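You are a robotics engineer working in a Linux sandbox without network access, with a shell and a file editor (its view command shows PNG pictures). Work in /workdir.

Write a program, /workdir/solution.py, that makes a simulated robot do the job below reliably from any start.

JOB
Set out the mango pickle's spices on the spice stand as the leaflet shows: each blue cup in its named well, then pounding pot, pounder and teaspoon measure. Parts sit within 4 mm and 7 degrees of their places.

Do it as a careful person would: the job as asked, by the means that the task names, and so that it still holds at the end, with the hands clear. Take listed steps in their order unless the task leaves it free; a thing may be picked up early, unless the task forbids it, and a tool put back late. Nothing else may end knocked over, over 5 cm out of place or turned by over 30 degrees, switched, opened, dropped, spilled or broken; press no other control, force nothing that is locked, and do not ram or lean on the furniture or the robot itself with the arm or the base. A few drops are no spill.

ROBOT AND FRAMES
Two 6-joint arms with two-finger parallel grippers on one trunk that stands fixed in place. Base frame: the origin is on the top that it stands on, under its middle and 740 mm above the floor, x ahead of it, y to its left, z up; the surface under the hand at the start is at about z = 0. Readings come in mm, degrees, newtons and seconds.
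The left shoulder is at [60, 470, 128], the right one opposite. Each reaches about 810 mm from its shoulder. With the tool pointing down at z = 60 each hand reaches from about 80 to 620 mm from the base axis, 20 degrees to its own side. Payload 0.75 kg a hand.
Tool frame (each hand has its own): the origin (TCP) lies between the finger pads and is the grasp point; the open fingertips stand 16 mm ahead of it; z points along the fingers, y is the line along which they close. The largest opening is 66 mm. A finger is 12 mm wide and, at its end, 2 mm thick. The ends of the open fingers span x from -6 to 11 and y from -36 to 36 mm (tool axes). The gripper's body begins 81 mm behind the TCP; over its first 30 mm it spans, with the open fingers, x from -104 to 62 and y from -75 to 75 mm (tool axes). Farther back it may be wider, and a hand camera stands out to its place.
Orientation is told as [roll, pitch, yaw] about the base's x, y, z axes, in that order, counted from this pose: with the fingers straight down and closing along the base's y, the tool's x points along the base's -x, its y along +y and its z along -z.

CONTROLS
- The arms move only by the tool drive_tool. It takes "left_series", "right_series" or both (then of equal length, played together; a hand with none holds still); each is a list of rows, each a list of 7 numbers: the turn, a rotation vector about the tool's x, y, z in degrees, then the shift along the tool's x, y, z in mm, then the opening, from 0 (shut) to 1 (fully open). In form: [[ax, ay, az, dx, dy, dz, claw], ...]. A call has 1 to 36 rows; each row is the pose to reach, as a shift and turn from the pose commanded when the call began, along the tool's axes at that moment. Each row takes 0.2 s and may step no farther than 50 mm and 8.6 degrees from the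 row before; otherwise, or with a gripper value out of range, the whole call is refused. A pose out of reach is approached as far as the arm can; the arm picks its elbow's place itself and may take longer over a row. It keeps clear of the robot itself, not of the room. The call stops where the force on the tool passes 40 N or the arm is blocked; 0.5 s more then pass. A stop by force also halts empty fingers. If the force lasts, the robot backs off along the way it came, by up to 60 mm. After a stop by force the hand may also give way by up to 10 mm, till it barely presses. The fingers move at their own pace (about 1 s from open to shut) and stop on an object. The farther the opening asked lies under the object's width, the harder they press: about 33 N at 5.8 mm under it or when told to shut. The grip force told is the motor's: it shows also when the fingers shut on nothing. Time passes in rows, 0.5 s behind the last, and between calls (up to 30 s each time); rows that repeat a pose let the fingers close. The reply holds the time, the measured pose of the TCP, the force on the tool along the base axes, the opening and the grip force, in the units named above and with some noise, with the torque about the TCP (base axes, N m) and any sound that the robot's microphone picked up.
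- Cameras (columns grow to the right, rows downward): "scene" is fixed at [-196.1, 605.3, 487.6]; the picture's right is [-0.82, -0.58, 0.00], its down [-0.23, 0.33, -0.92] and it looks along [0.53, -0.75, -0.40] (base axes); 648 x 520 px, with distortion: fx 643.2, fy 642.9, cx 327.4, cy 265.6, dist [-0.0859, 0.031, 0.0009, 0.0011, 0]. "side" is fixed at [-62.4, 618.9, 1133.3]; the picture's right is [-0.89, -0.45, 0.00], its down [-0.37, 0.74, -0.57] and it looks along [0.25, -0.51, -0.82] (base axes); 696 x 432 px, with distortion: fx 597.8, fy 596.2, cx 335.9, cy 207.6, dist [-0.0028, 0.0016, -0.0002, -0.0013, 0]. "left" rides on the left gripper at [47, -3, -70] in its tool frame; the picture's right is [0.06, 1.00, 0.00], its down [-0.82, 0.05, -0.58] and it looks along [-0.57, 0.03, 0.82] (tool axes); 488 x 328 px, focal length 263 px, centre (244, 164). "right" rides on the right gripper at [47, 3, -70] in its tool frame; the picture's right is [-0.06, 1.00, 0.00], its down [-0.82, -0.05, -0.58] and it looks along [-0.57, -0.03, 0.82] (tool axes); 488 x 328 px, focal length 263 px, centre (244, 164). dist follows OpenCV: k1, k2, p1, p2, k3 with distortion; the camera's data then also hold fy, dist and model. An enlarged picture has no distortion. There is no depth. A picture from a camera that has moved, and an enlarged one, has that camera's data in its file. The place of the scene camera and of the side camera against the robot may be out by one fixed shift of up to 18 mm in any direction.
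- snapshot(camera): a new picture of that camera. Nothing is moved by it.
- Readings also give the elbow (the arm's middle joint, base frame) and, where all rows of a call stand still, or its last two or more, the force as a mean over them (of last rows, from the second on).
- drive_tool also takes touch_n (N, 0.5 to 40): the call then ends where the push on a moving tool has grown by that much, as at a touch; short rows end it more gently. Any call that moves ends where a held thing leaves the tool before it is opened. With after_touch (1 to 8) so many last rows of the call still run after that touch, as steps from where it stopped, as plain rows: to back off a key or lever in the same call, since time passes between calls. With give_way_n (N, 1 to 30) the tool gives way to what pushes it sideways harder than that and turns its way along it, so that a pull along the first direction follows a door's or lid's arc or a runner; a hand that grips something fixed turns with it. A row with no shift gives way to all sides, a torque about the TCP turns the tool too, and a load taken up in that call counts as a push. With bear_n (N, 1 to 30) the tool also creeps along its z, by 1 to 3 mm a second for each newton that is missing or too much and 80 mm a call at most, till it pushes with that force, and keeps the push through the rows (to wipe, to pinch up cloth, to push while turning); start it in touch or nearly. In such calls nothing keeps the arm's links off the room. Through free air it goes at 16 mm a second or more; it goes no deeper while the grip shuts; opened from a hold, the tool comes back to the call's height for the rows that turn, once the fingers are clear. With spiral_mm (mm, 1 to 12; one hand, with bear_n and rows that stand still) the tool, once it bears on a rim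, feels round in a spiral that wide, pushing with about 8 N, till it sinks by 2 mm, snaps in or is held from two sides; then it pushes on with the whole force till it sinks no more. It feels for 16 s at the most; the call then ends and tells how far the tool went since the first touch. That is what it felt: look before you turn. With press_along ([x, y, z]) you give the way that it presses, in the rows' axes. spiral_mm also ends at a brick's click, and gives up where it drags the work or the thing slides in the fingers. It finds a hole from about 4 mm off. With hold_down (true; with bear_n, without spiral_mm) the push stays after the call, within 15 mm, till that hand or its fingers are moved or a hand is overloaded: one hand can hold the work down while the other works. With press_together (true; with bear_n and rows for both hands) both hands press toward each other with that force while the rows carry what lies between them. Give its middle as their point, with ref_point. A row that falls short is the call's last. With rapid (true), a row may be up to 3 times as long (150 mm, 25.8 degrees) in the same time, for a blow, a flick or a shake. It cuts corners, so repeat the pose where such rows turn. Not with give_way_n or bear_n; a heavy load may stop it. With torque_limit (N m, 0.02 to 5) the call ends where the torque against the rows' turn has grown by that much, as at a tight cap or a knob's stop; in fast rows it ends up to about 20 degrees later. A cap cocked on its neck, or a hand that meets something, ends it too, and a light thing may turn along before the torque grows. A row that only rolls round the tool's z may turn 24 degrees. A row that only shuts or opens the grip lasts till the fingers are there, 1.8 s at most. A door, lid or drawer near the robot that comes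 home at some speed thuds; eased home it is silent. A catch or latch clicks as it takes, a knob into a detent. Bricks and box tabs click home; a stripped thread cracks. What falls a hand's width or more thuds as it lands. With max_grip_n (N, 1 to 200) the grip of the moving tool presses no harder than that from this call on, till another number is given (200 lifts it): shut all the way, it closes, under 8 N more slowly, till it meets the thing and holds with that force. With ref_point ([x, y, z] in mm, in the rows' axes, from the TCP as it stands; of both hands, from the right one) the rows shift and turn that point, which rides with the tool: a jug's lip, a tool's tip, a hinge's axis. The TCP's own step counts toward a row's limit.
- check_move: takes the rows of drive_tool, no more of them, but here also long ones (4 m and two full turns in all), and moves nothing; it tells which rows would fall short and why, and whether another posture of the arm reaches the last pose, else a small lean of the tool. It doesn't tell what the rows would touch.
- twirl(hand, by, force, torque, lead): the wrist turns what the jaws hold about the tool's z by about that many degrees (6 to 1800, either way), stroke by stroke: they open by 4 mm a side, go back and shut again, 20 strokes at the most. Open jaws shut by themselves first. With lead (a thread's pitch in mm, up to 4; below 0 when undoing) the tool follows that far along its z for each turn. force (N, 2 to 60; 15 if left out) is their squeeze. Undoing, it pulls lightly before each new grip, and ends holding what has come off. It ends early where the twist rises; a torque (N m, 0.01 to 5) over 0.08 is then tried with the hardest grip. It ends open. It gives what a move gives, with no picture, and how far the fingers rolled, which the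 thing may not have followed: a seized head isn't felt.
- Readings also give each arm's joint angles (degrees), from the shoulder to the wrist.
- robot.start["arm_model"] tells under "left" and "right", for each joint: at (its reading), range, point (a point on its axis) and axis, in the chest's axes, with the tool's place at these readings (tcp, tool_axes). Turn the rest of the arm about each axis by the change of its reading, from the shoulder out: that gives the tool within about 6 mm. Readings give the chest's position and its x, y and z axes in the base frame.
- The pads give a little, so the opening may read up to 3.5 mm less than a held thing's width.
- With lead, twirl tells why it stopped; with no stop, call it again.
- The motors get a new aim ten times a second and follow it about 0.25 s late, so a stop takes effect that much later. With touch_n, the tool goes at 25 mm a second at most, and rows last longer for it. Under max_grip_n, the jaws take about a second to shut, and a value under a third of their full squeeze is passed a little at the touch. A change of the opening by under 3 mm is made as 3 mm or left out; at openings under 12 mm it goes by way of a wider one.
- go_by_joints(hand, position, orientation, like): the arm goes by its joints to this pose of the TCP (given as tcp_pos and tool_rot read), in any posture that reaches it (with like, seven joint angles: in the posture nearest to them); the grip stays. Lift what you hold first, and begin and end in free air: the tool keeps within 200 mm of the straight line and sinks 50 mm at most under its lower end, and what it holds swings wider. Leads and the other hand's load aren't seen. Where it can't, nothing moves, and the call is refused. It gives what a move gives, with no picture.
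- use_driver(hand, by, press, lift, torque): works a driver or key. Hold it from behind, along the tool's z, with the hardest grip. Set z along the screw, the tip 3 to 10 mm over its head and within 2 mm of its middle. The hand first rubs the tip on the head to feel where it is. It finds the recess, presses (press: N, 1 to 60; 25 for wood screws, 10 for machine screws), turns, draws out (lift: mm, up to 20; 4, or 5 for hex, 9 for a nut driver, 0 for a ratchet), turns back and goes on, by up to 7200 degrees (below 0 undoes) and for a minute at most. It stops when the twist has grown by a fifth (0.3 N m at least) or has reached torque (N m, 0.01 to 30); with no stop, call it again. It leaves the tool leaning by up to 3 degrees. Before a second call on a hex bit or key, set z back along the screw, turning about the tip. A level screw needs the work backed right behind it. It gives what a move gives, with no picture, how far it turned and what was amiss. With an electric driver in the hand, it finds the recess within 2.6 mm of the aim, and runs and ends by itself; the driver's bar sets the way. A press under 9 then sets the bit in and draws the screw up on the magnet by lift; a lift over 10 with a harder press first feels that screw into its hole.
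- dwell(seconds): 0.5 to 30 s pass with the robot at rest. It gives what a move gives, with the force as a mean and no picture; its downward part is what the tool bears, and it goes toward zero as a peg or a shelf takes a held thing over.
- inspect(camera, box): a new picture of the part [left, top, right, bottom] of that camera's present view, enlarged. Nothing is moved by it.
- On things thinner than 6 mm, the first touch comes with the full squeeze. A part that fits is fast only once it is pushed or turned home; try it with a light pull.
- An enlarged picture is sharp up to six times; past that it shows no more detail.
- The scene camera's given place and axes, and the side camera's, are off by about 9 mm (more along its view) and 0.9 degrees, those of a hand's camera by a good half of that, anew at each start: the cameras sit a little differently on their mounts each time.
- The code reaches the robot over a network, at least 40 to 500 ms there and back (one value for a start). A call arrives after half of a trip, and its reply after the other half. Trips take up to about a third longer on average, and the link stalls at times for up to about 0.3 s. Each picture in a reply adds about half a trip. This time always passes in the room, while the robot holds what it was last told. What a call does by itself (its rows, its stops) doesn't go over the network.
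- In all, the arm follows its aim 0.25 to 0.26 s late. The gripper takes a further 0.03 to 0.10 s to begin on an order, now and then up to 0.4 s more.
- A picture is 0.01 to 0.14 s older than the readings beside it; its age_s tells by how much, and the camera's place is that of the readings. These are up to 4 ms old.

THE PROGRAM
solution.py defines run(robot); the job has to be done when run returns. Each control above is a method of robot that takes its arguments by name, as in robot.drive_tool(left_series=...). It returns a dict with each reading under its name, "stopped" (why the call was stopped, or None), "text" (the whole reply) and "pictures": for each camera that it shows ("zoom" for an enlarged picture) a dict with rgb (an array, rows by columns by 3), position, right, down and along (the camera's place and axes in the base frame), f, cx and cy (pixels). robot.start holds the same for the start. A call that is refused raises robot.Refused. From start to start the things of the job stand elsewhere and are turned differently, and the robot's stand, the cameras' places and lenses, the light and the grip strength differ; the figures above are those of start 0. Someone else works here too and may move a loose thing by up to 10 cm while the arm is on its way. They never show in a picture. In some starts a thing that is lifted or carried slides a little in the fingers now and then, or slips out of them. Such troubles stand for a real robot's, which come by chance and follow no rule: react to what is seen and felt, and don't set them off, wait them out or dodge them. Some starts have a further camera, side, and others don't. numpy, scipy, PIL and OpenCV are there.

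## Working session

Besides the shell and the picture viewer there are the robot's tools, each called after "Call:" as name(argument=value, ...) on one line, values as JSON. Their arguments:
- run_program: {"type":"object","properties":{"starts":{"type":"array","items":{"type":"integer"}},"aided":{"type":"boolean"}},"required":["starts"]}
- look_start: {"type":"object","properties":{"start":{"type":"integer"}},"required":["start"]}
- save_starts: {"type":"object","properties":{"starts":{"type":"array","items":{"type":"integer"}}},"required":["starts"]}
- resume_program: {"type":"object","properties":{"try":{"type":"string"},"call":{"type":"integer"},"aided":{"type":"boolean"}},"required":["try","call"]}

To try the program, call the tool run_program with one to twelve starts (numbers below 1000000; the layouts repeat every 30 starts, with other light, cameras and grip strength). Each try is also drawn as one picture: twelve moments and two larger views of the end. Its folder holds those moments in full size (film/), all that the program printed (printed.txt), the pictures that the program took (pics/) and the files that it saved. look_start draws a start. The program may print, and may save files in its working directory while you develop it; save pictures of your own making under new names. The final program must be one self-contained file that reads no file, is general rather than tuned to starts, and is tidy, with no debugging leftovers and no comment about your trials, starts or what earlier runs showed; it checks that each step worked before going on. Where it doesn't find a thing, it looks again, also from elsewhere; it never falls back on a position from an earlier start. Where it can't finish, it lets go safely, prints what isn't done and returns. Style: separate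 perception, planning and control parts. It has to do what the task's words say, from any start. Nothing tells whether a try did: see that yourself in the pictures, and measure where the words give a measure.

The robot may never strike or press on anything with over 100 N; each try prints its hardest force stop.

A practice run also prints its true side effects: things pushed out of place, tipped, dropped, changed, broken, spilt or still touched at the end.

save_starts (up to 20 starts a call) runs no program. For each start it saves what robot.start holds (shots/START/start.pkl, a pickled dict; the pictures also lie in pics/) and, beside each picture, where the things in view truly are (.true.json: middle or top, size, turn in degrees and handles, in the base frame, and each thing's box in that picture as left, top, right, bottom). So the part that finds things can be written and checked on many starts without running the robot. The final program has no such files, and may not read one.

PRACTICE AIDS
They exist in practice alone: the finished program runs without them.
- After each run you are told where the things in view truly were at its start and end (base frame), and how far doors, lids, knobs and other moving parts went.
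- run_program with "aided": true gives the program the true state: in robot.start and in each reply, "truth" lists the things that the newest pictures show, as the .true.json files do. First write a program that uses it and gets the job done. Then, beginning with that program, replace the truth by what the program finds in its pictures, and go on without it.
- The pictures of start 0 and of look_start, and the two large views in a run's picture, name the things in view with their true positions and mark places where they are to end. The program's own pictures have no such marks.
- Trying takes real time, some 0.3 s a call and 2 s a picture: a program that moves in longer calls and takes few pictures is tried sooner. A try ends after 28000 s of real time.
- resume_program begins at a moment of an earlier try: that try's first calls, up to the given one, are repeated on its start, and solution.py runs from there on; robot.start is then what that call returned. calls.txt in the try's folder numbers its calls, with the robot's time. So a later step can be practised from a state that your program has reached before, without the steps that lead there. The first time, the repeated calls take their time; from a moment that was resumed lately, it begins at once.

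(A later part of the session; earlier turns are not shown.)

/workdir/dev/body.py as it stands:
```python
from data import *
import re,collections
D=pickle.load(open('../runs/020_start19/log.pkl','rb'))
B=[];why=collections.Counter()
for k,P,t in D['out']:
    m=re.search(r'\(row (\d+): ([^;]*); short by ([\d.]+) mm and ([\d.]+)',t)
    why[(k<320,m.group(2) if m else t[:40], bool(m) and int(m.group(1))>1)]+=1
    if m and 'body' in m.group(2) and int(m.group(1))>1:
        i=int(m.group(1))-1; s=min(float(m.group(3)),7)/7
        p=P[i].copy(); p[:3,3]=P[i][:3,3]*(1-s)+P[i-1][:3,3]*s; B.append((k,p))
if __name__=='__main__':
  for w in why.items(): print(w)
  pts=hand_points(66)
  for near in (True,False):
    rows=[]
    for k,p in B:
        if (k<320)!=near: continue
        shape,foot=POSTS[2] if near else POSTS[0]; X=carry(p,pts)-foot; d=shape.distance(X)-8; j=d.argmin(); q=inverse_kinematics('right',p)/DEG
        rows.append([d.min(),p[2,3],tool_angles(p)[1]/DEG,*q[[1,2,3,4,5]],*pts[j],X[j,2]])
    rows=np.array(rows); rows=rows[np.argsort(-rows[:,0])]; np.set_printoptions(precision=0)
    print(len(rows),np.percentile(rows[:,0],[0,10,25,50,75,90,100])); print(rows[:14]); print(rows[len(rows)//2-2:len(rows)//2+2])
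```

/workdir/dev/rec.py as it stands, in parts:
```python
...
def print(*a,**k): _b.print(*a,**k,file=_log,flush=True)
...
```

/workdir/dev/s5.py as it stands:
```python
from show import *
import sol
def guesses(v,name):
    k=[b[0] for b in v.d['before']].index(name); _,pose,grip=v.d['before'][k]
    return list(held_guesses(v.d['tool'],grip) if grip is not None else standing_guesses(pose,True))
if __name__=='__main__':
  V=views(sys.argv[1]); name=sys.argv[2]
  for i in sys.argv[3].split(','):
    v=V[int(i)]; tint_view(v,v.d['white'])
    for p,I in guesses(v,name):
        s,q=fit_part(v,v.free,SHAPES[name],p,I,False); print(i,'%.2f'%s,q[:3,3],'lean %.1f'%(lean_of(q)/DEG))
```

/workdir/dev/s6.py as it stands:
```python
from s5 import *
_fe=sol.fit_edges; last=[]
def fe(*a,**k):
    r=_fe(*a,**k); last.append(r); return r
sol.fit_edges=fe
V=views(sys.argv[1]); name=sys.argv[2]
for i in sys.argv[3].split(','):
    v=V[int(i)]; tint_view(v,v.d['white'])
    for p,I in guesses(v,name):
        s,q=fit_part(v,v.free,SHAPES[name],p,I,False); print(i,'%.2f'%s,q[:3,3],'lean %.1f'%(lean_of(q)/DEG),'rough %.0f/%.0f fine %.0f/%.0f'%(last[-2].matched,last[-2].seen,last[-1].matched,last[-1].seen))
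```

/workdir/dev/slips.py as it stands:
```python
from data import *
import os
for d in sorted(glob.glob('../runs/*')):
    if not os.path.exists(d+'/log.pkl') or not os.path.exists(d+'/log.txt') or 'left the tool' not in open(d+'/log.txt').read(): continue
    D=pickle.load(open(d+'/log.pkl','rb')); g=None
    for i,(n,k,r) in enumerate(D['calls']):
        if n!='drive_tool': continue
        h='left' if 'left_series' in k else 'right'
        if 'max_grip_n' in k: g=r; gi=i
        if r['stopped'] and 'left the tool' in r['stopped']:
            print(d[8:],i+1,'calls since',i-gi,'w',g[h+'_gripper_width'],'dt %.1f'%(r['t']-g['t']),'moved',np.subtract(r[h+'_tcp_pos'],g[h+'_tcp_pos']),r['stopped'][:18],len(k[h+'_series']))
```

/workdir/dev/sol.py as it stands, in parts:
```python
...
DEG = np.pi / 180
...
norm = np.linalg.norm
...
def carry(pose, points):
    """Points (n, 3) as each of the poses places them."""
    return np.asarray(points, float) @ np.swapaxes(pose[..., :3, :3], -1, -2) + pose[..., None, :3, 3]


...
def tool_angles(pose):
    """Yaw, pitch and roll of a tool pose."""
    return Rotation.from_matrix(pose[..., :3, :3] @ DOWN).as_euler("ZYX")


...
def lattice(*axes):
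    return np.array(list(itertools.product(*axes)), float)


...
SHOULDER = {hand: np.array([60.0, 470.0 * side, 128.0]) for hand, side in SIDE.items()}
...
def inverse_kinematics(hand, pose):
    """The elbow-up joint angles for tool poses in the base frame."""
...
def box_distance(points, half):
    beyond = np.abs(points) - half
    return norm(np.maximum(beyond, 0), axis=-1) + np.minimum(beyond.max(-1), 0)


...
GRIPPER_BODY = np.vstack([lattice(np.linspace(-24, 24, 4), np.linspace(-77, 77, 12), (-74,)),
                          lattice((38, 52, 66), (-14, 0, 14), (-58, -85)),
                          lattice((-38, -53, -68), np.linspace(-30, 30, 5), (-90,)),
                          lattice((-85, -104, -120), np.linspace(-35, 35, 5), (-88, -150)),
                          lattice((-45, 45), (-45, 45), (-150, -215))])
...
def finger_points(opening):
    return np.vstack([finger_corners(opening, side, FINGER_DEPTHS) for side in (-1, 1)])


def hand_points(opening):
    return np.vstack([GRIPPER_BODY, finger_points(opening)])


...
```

View /workdir/view/b.jpg

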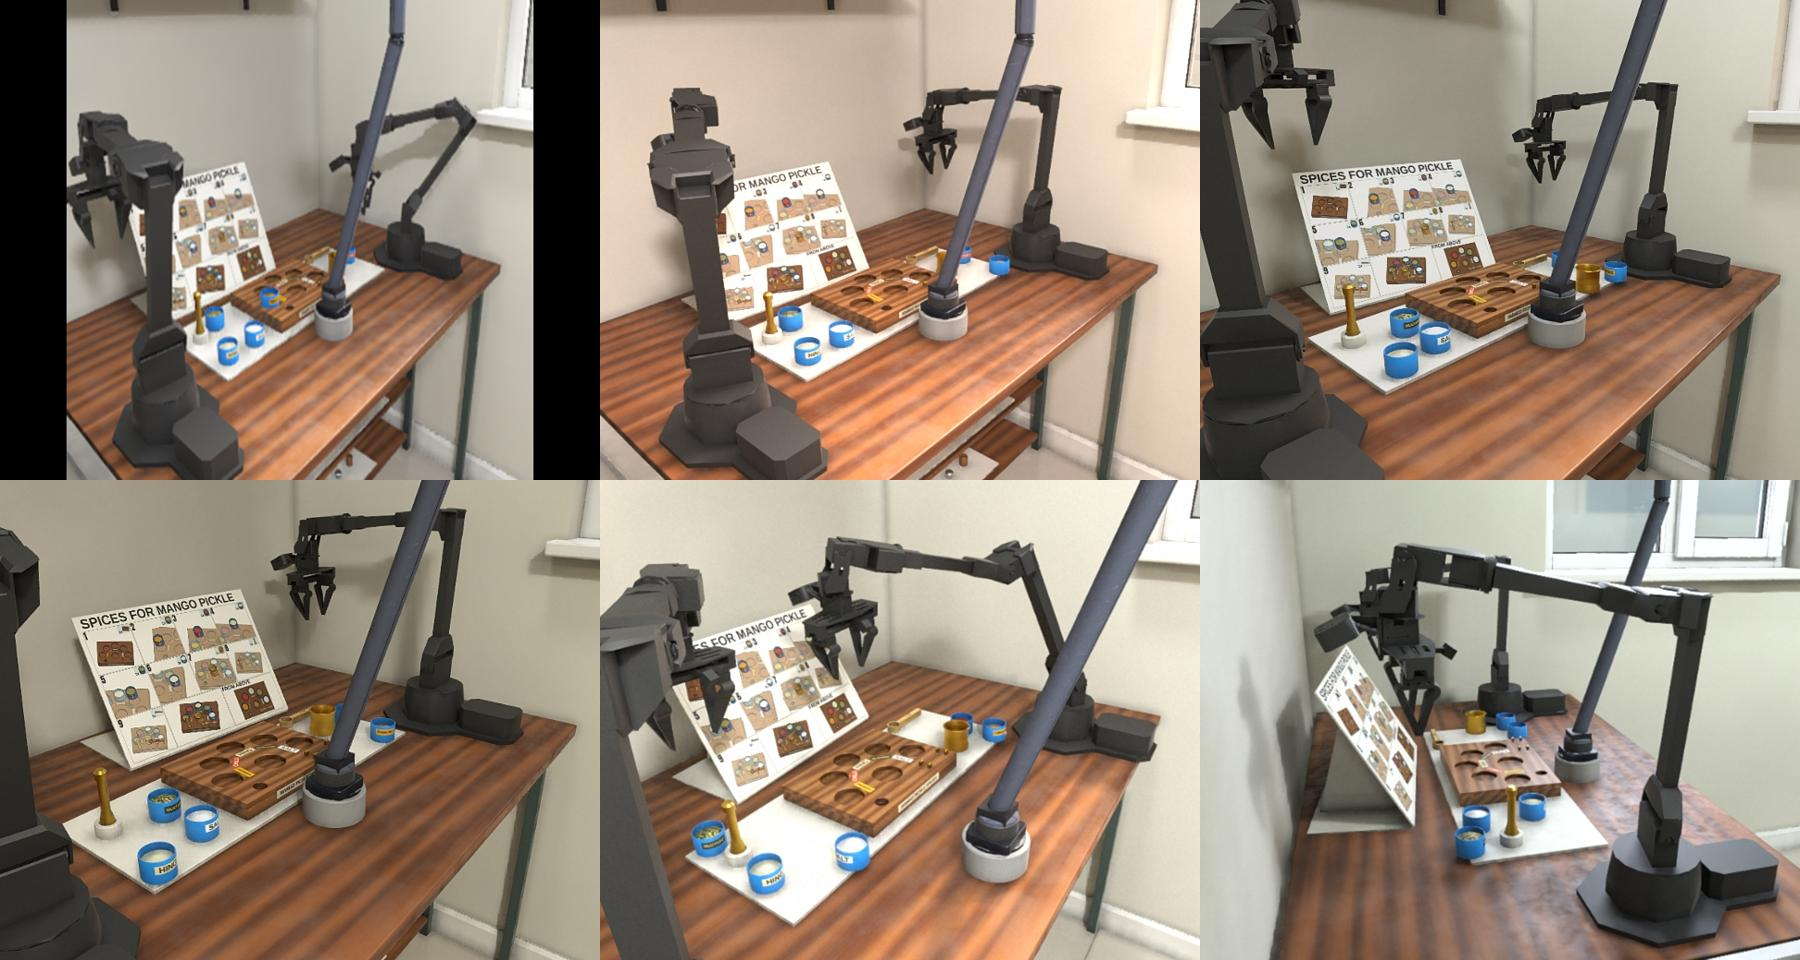

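```bash
cd /workdir/dev; cat > body2.py <<'E'
from body import *
from scipy.optimize import least_squares
S=SHOULDER['right']*[1,1,0]
P=np.array([p for k,p in B if k<320]); np.set_printoptions(precision=1)
groups={'fingers':finger_points(66),'rail':GRIPPER_BODY[:48],'cam':GRIPPER_BODY[48:66],'neg':GRIPPER_BODY[66:111],'back':GRIPPER_BODY[111:],'axis':lattice((0,),(0,),np.arange(0,-200,-20))}
X={g:carry(P,v)-S for g,v in groups.items()}
def cap(X,z0,z1,dx): 
    return np.hypot(np.hypot(X[...,0]-dx,X[...,1]),X[...,2]-np.clip(X[...,2],z0,z1)).min(-1)
def res(p): return np.min([cap(X[g],p[0],p[1],p[2])-r for g,r in zip(groups,p[3:])],0)
best=None
for seed in range(25):
    rng=np.random.default_rng(seed); p0=np.r_[rng.uniform(0,60),rng.uniform(60,160),0,rng.uniform(60,110,5),rng.uniform(100,150)]
    r=least_squares(res,p0,loss='soft_l1',f_scale=3)
    if best is None or r.cost<best.cost: best=r
p=best.x; print(p,list(groups),np.percentile(res(p),[0,2,10,50,90,98,100]))
act=np.argmin([cap(X[g],p[0],p[1],p[2])-r for g,r in zip(groups,p[3:])],0); print(np.bincount(act))
for j in np.argsort(-abs(res(p)))[:10]: print(res(p)[j].round(),act[j],P[j][:3,3]-S,tool_angles(P[j])/DEG,inverse_kinematics('right',P[j])/DEG)
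E
python body2.py
```

```text
[ 39.9  28.6   6.3 117.3 109.1  90.6  77.6 147.9 127.7] ['fingers', 'rail', 'cam', 'neg', 'back', 'axis'] [-19.4 -15.   -9.3   0.2   6.8  17.4  50.4]
[247   0   3   1   6   3]
50.0 0 [ 20.4  75.3 200. ] [ 52.6 -24.8   0. ] [164.2 -68.  141.4 -25.3 114.  102.7]
50.0 0 [  2.8  69.9 200. ] [-47.8  23.7   0. ] [ 10.4 -61.8 140.2  21.8 113.1  64.8]
46.0 0 [ 56.2  46.6 200. ] [-81.9  26.3   0. ] [-30.9 -56.7 139.7  21.9 112.7  56.7]
45.0 0 [ 55.9  57.2 200. ] [ -2.4 -28.3   0. ] [122.4 -58.6 140.8 -25.  112.8 118.1]
44.0 0 [ 62.2  32.2 200. ] [-84.6  26.6   0. ] [-38.9 -54.2 139.1  20.4 113.   50.7]
-19.0 4 [177.3  52.8  25. ] [-21.  -28.6  -0. ] [ 44.8 -25.7 163.9 -45.   38.2 101. ]
18.0 0 [ 83.4  76.2 140. ] [-175.4   28.8    0. ] [100.4 -60.1 152.8 -28.6  90.4 -83.6]
17.0 0 [ 14.5  97.9 140. ] [ 96.9 -25.5   0. ] [ 26.7 -72.7 153.9  23.9  89.7 -68.4]
-16.0 0 [ 72.6   7.4 140. ] [-99.1  -9.8  -0. ] [ 27.8 -55.1 147.3  -7.9  93.6 126.8]
-16.0 0 [ 62.9  35.  140. ] [-38.5  17.4   0. ] [ -1.2 -49.2 146.6  10.5  96.5  37.2]
```

```bash
cd /workdir/dev; cat > body3.py <<'E'
from body import *
from scipy.optimize import least_squares
S=SHOULDER['right']*[1,1,0]
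P=np.array([p for k,p in B if k<320 and p[2,3]<120]); np.set_printoptions(precision=1)
def show(name,res,p0s):
    best=min((least_squares(res,p0,loss='soft_l1',f_scale=3) for p0 in p0s),key=lambda r:r.cost)
    print(name,best.x,'%.0f'%best.cost,np.percentile(res(best.x),[0,2,10,50,90,98,100])); return best.x
rng=np.random.default_rng(0)
def A(p):  # box base, hand = box of points
    X=carry(P,lattice((p[4]-p[5],p[4]+p[5]),(-p[6],p[6]),(p[7],)).reshape(-1,3))-S
    return box_distance(X-[p[0],0,0],np.array([p[1],p[1],p[2]])).min(-1)-p[3]
show('box+pts',A,[rng.uniform([-9,20,30,20,-9,0,0,-80],[9,90,120,90,9,30,40,10]) for _ in range(20)])
def Bf(p):  # box base, hand = capsule on axis
    X=carry(P,np.c_[np.full(12,p[4]),np.zeros(12),np.linspace(p[5],p[6],12)])-S
    return box_distance(X-[p[0],0,0],np.array([p[1],p[7],p[2]])).min(-1)-p[3]
show('box+caps',Bf,[rng.uniform([-9,20,30,20,-9,-30,-150,20],[9,90,120,90,9,16,-40,90]) for _ in range(20)])
F=carry(P,finger_points(66))-S; H=carry(P,hand_points(66))-S
def C(p): return box_distance(F-[p[0],0,0],np.array([p[1],p[4],p[2]])).min(-1)-p[3]
show('box+fingers',C,[rng.uniform([-9,20,30,0,20],[9,90,120,60,90]) for _ in range(20)])
def E(p): return box_distance(H-[p[0],0,0],np.array([p[1],p[4],p[2]])).min(-1)-p[3]
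p=show('box+hand',E,[rng.uniform([-9,20,30,0,20],[9,90,120,60,90]) for _ in range(20)])
for j in np.argsort(-abs(E(p)))[:6]: print(E(p)[j].round(),P[j][:3,3]-S,tool_angles(P[j])/DEG,inverse_kinematics('right',P[j])/DEG)
E
python body3.py
```

```text
box+pts [  4.7  14.6  51.2 125.4  -0.4   0.   31.5 -37.1] 2246 [-16.2 -11.3  -7.5  -0.1   9.1  19.2  43.4]
box+caps [-292.2  303.2   47.   164.    -7.1  -53.2 -691.4    7.6] 3606 [-29.3 -25.  -16.7   0.1   8.9  12.2  12.7]
box+fingers [-1585.6  1609.     50.9    89.1    19.4] 1465 [-11.1  -8.3  -5.9  -0.1   4.9  16.4  41.1]
box+hand [ 8.  23.3 44.9 82.1 25.7] 2002 [-33.1 -20.5  -7.6   0.3   6.1  10.4  13.6]
-33.0 [ 43.5 165.4  50. ] [-73.6  20.6   0. ] [ 57.  -37.1 160.8  22.3  44.8 116.3]
-30.0 [105.2 116.6  35. ] [ 34.9 -12.4   0. ] [ 52.7 -36.  161.8  -5.6  42.5  21.6]
-28.0 [ 64.3 139.9  50. ] [ 56.2 -19.1  -0. ] [ 71.9 -46.4 164.1  -7.3  44.1  20.2]
-26.0 [ 13.8 135.3  70. ] [ 68.9 -24.9   0. ] [106.2 -60.2 165.2 -17.9  56.1  44.9]
-22.0 [ 58.6 143.5  35. ] [90.5 -7.9  0. ] [ 63.1 -32.3 159.3   5.   46.1 -30.6]
-19.0 [ 69.2 125.2  50. ] [80.8 -7.  -0. ] [ 57.1 -38.1 158.7   3.5  53.1 -25.6]
```

```bash
cd /workdir/dev; cat > body4.py <<'E'
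from body import *
from scipy.optimize import least_squares
S=SHOULDER['right']*[1,1,0]
P=np.array([p for k,p in B if k<320 and p[2,3]<120]); np.set_printoptions(precision=1)
def show(name,res,p0s):
    best=min((least_squares(res,p0,loss='soft_l1',f_scale=2) for p0 in p0s),key=lambda r:r.cost)
    print(name,best.x,'%.0f'%best.cost,np.percentile(res(best.x),[0,2,10,50,90,98,100])); return best.x
rng=np.random.default_rng(0)
F=carry(P,finger_points(66))-S; H=carry(P,GRIPPER_BODY)-S
def C(p): return box_distance(F-[p[0],0,0],np.array([p[1],p[2],p[3]])).min(-1)-p[4]
def C2(p): return np.minimum(C(p),box_distance(H-[p[0],0,0],np.array([p[1],p[2],p[5]])).min(-1)-p[6])
show('2',C2,[rng.uniform([-9,20,20,20,0,30,0],[9,90,90,120,60,120,50]) for _ in range(25)])
def G(p):
    X=carry(P,lattice((-p[5],p[5]),(-p[6],p[6]),np.linspace(p[7],p[8],5)))-S
    return box_distance(X-[p[0],0,0],np.array([p[1],p[2],p[3]])).min(-1)-p[4]
p=show('boxbox',G,[rng.uniform([-9,20,20,20,0,0,20,-10,-90],[9,90,90,120,60,30,60,20,-40]) for _ in range(25)])
for j in np.argsort(-abs(G(p)))[:6]: print(G(p)[j].round(),P[j][:3,3]-S,tool_angles(P[j])/DEG,inverse_kinematics('right',P[j])/DEG)
for z in (25,35):
  for j in sorted(range(len(P)),key=lambda j:np.arctan2(*(P[j][:3,3]-S)[1::-1])):
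    t=P[j][:3,3]-S
    if round(t[2])==z and abs(tool_angles(P[j])[1])<10*DEG: print(z,'b %.0f r %.0f'%(np.arctan2(t[1],t[0])/DEG,norm(t[:2])),'roll %.0f'%(inverse_kinematics('right',P[j])[5]/DEG),end=' | ')
E
python body4.py
```

```text
2 [ -1.1  27.2  21.2  55.   84.9 -20.4 112.4] 868 [-11.7  -7.6  -4.9   0.    5.    8.1  10.7]
boxbox [-30.5  50.4  15.9  53.9 117.3   3.2  35.8 -32.1 -97.6] 1564 [-16.6 -10.5  -7.4   0.    8.5  18.2  34.4]
34.0 [-26.7 201.2  25. ] [ 83.2 -23.6   0. ] [106.5 -27.  162.6 -22.6  24.3  42.4]
26.0 [ 35.6 167.3  25. ] [ 80.4 -11.   -0. ] [ 77.3 -28.9 160.3   1.   37.6  -3.8]
24.0 [198.6  50.6  35. ] [ -5.5 -29.2  -0. ] [ 30.6 -30.  163.9 -39.   27.2  68.2]
20.0 [ 73.5 169.8  25. ] [ 89.5 -16.8  -0. ] [ 56.9 -27.4 160.6  16.3  33.6 -45.2]
20.0 [ 34.2 174.7  25. ] [ 96.2 -16.7   0. ] [ 71.  -30.  162.1  12.8  33.4 -35. ]
-17.0 [ 74.3 101.8 100. ] [-84.   25.9   0. ] [ 10.2 -53.6 157.9  26.7  75.3  87.4]
25 b 12 r 161 roll -26 | 25 b 36 r 178 roll -49 | 25 b 56 r 176 roll 114 | 25 b 57 r 178 roll -99 | 25 b 80 r 168 roll 100 | 25 b 83 r 170 roll -90 | 25 b 92 r 174 roll -50 | 25 b 99 r 177 roll 64 | 35 b 28 r 182 roll -113 | 35 b 30 r 164 roll 147 | 35 b 39 r 171 roll -40 | 35 b 43 r 176 roll 90 | 35 b 49 r 174 roll -115 | 35 b 52 r 171 roll -92 | 35 b 58 r 164 roll -48 | 35 b 59 r 171 roll -86 | 35 b 66 r 171 roll -62 | 35 b 67 r 169 roll 117 | 35 b 68 r 155 roll -31 | 35 b 68 r 164 roll -52 | 35 b 77 r 171 roll -63 | 
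```

```bash
cd /workdir/dev; python slips.py | grep 019; cd ..; for s in 318 321; do grep -A3 "STOP.*left the tool" runs/019_start$s/log.txt | tail -2 | cut -c1-130; done; sed -n '/== spoon/,$p' runs/019_start316/log.txt | head -9 | cut -c1-130; cat dev/p2.py
```

```text
019_start307 103 calls since 2 w 48.9 dt 3.5 moved [ 9.8 16.7 70.7] stopped in row 5 ( 13
019_start312 259 calls since 2 w 52.4 dt 3.5 moved [ 5.8 24.9 69.1] stopped in row 5 ( 22
019_start318 281 calls since 1 w 18.5 dt 1.7 moved [-0.2  0.1 28.4] stopped in row 6 ( 8
019_start321 250 calls since 1 w 18.4 dt 1.6 moved [ 0.1 -0.2 30.7] stopped in row 7 ( 8
019_start329 127 calls since 2 w 49.3 dt 4.9 moved [-18.3  15.6 102.4] stopped in row 8 ( 18
 74 c285 l locate     reg 8/0.94 n8 w66.0 S [39.9 285.3 9.4] yaw -0.0 lean 0.0
 pick left pounder tool [-10.0 0.0 0.0]
 70 c254 l locate     reg 8/1.00 n8 w66.0 S [40.6 285.3 7.8] yaw -0.0 lean 0.0
 pick left pounder tool [-10.0 0.0 0.0]
== spoon
 pick right spoon tool [90.1 0.0 0.0]
 81 c281 r pick       reg 5/1.00 n8 w36.3 S [95.7 -243.3 7.7] yaw 89.9 lean 0.0
 82 c286 r pick       reg 4/1.00 n8 w36.3 S [95.3 -244.5 8.7] yaw 89.8 lean 0.0
 held 11.2 32.9
 put [-78.0 -66.5 40.0] tool [90.0 0.0 0.0]
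 83 c291 r align      reg 16/0.88 n8 w11.2 S [-78.0 -65.6 64.3] yaw 89.7 lean 0.1 pad [-0.3 0.1 0.1]
 84 c293 r align      reg 16/0.82 n8 w11.2 S [-77.9 -66.9 53.8] yaw 89.8 lean 0.4 pad [-0.3 0.2 -0.1]
 85 c295 r lower      reg 24/0.91 n8 w11.2 S [-78.8 -66.8 45.8] yaw 90.5 lean 0.3 pad [-0.3 0.1 -0.1]
from data import *
import json
def layout(s):
    T={}
    for f in glob.glob(f'../shots/{s}/pics/*.true.json')+glob.glob(f'../shots/{s}/*.true.json'):
        d=json.load(open(f)); d=d if isinstance(d,list) else d.get('things',d)
        for t in d: T[t['name']]=t
    c=np.array(T['brass pounder']['centre'][:2])-[40,285]
    return c,{short(n):true_pose(t,c) for n,t in T.items() if short(n)}
if __name__=='__main__':
  st=pickle.load(open('../shots/0/start.pkl','rb')); rng=np.random.default_rng(int(sys.argv[1]) if sys.argv[1:] else 0)
  for s in range(30):
    c,P=layout(s)
    cal=Calibration({h:nominal_mount(st['pictures'][h],read_pose(st,h)) for h in HANDS}); cal.state=rng.normal(size=len(cal.state))*cal.spread; cal.seed_stand(upright((*c,0)))
    sc=Scene(cal); pl=Planner(cal,sc); sc.parts=[Part(SHAPES[n],p,n) for n,p in P.items()]; sc.fixtures=[Part(HOLDER,P['pounder'])]
    out=[]; t=time.time()
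    for n in ORDER:
        p=sc.part(n)
        if p is None: out.append(n+' ??'); continue
        for k in range(4):
            h=pl.hop(p); a=tool_angles(p.pose@h.hold)/DEG
            fin=norm(h.place[:3,3]-PLACES[n][:3,3])<1 and (n in('pot','pounder') or abs(wrap(yaw_of(h.place)-yaw_of(PLACES[n])))<.01)
            out.append(f'{n[:4] if k==0 else ">"}:{h.hand[0]}{h.cost:.0f}/{a[1]:.0f}'+('' if fin else f'@{h.place[0,3]:.0f},{h.place[1,3]:.0f}'))
            p.pose=h.place
            if fin: break
    print(s,c,'%.0fs'%(time.time()-t),' '.join(out))
```

```bash
cd /workdir; sed -n '/== spoon/,$p' runs/019_start316/log.txt | sed -n '10,24p' | cut -c1-130; grep -B2 -A6 'not where it was' runs/019_start321/log.txt | cut -c1-130;  grep -B2 -A4 'not where it was' runs/019_start329/log.txt | cut -c1-130
```

```text
 86 c297 r lower      reg 31/0.94 n8 w11.2 S [-78.3 -65.8 40.2] yaw 89.9 lean 0.2 pad [-0.3 0.1 -0.0]
 87 c300 r let_go     reg 32/0.90 n8 w22.2 S [-78.5 -66.2 39.0] yaw 89.8 lean 0.0
 88 c303 r do         reg 144/0.97 n8 w65.7 - [-78.5 -66.2 39.0] yaw 89.8 lean 0.0
== turmeric
== chilli
== hing
== mustard
 89 c305 r locate     reg 98/0.95 n8 w65.7 S [39.4 -63.9 28.6] yaw -2.0 lean 0.0 lab 0.0
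== salt
== pot
== pounder
 90 c307 r locate     reg 40/1.00 n8 w65.7 S [-77.5 78.5 18.3] yaw 0.1 lean 0.0
== spoon
spoon: no hand can take it to its place
 91 c311 r locate     reg 98/0.97 n8 w65.7 S [-82.5 -60.1 29.6] yaw 88.9 lean 9.3
 pick left salt tool [179.5 20.0 0.0]
 50 c174 l pick       reg 6/1.00 n7 w66.0 
salt: it is not where it was
 51 c178 l search     reg 13/1.00 n7 w66.0 
 52 c180 l search     reg 87/0.85 n8 w66.0 S [9.0 200.0 8.5] yaw 152.5 lean 0.0 lab 89.5
 53 c182 l read_label reg 8/1.00 n8 w66.0 S [9.0 199.1 8.5] yaw 120.5 lean 0.0 lab 0.5
 pick left salt tool [-179.5 20.0 0.0]
 54 c189 l pick       reg 12/1.00 n8 w66.0 S [9.3 199.7 7.8] yaw 120.5 lean 0.0 lab 0.5
 55 c192 l pick       reg 9/0.50 n8 w66.0 S [9.4 200.0 7.8] yaw 120.5 lean 0.0 lab 0.5
 pick left hing tool [-96.0 0.0 0.0]
 55 c215 l pick       reg 37/0.61 n7 w66.1 
hing: it is not where it was
 56 c219 l search     reg 171/0.72 n8 w66.1 S [24.7 230.1 8.2] yaw -0.0 lean 0.0 lab 179.5
 57 c221 l read_label reg 6/1.00 n8 w66.1 S [25.1 229.3 7.7] yaw -0.0 lean 0.0 lab 2.0
 pick left hing tool [30.0 -10.0 0.0]
 58 c224 l pick       reg 4/1.00 n8 w66.1 S [25.1 229.4 7.2] yaw -0.5 lean 0.0 lab 0.5
```

```bash
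cd /workdir; sed -n '/== spoon/,$p' runs/019_start316/log.txt | sed -n '25,42p' | cut -c1-130; cd dev; python show.py 019_start316 90,91,92 610;  python s6.py 019_start316 spoon 90,91
```

```text
 92 c313 r locate     reg 55/1.00 n8 w65.7 S [-78.7 -60.0 30.7] yaw 90.3 lean 6.1
spoon: no hand can take it to its place
 93 c317 r locate     reg 58/1.00 n8 w65.7 S [-79.0 -61.7 32.9] yaw 89.8 lean 4.7
 94 c319 r locate     reg 53/1.00 n8 w65.7 S [-78.8 -62.7 34.3] yaw 89.8 lean 3.3
 pick right spoon tool [89.9 2.1 1.6]
 95 c322 r pick       reg 38/0.95 n8 w35.8 S [-78.4 -66.4 37.8] yaw 89.8 lean 0.0
 96 c326 r pick       reg 50/0.86 n8 w35.8 S [-78.4 -66.4 39.3] yaw 89.8 lean 0.0
 held 11.2 32.3
 put [-78.0 -66.5 40.0] tool [90.0 5.0 0.0]
 97 c331 r align      reg 14/0.79 n8 w11.2 S [-78.7 -68.6 60.6] yaw 90.2 lean 0.6 pad [1.0 0.3 0.6]
 98 c333 r align      reg 16/0.87 n8 w11.2 S [-78.3 -66.6 53.7] yaw 90.3 lean 0.1 pad [1.0 0.3 0.5]
 99 c335 r lower      reg 24/0.83 n8 w11.2 S [-78.0 -66.0 45.3] yaw 89.7 lean 0.4 pad [1.0 0.3 0.7]
100 c337 r lower      reg 31/0.84 n8 w11.2 S [-77.8 -66.8 40.3] yaw 89.8 lean 0.0 pad [1.0 0.3 0.6]
101 c340 r let_go     reg 28/0.89 n8 w22.2 S [-77.8 -66.9 39.4] yaw 89.8 lean 0.0
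102 c343 r do         reg 148/0.99 n8 w66.0 - [-77.8 -66.9 39.4] yaw 89.8 lean 0.0
== turmeric
== chilli
== hingTraceback (most recent call last):
  File "/workdir/dev/s6.py", line 10, in <module>
    s,q=fit_part(v,v.free,SHAPES[name],p,I,False); print(i,'%.2f'%s,q[:3,3],'lean %.1f'%(lean_of(q)/DEG),'rough %.0f/%.0f fine %.0f/%.0f'%(last[-2].matched,last[-2].seen,last[-1].matched,last[-1].seen))
    ^^^
ValueError: too many values to unpack (expected 2)
```

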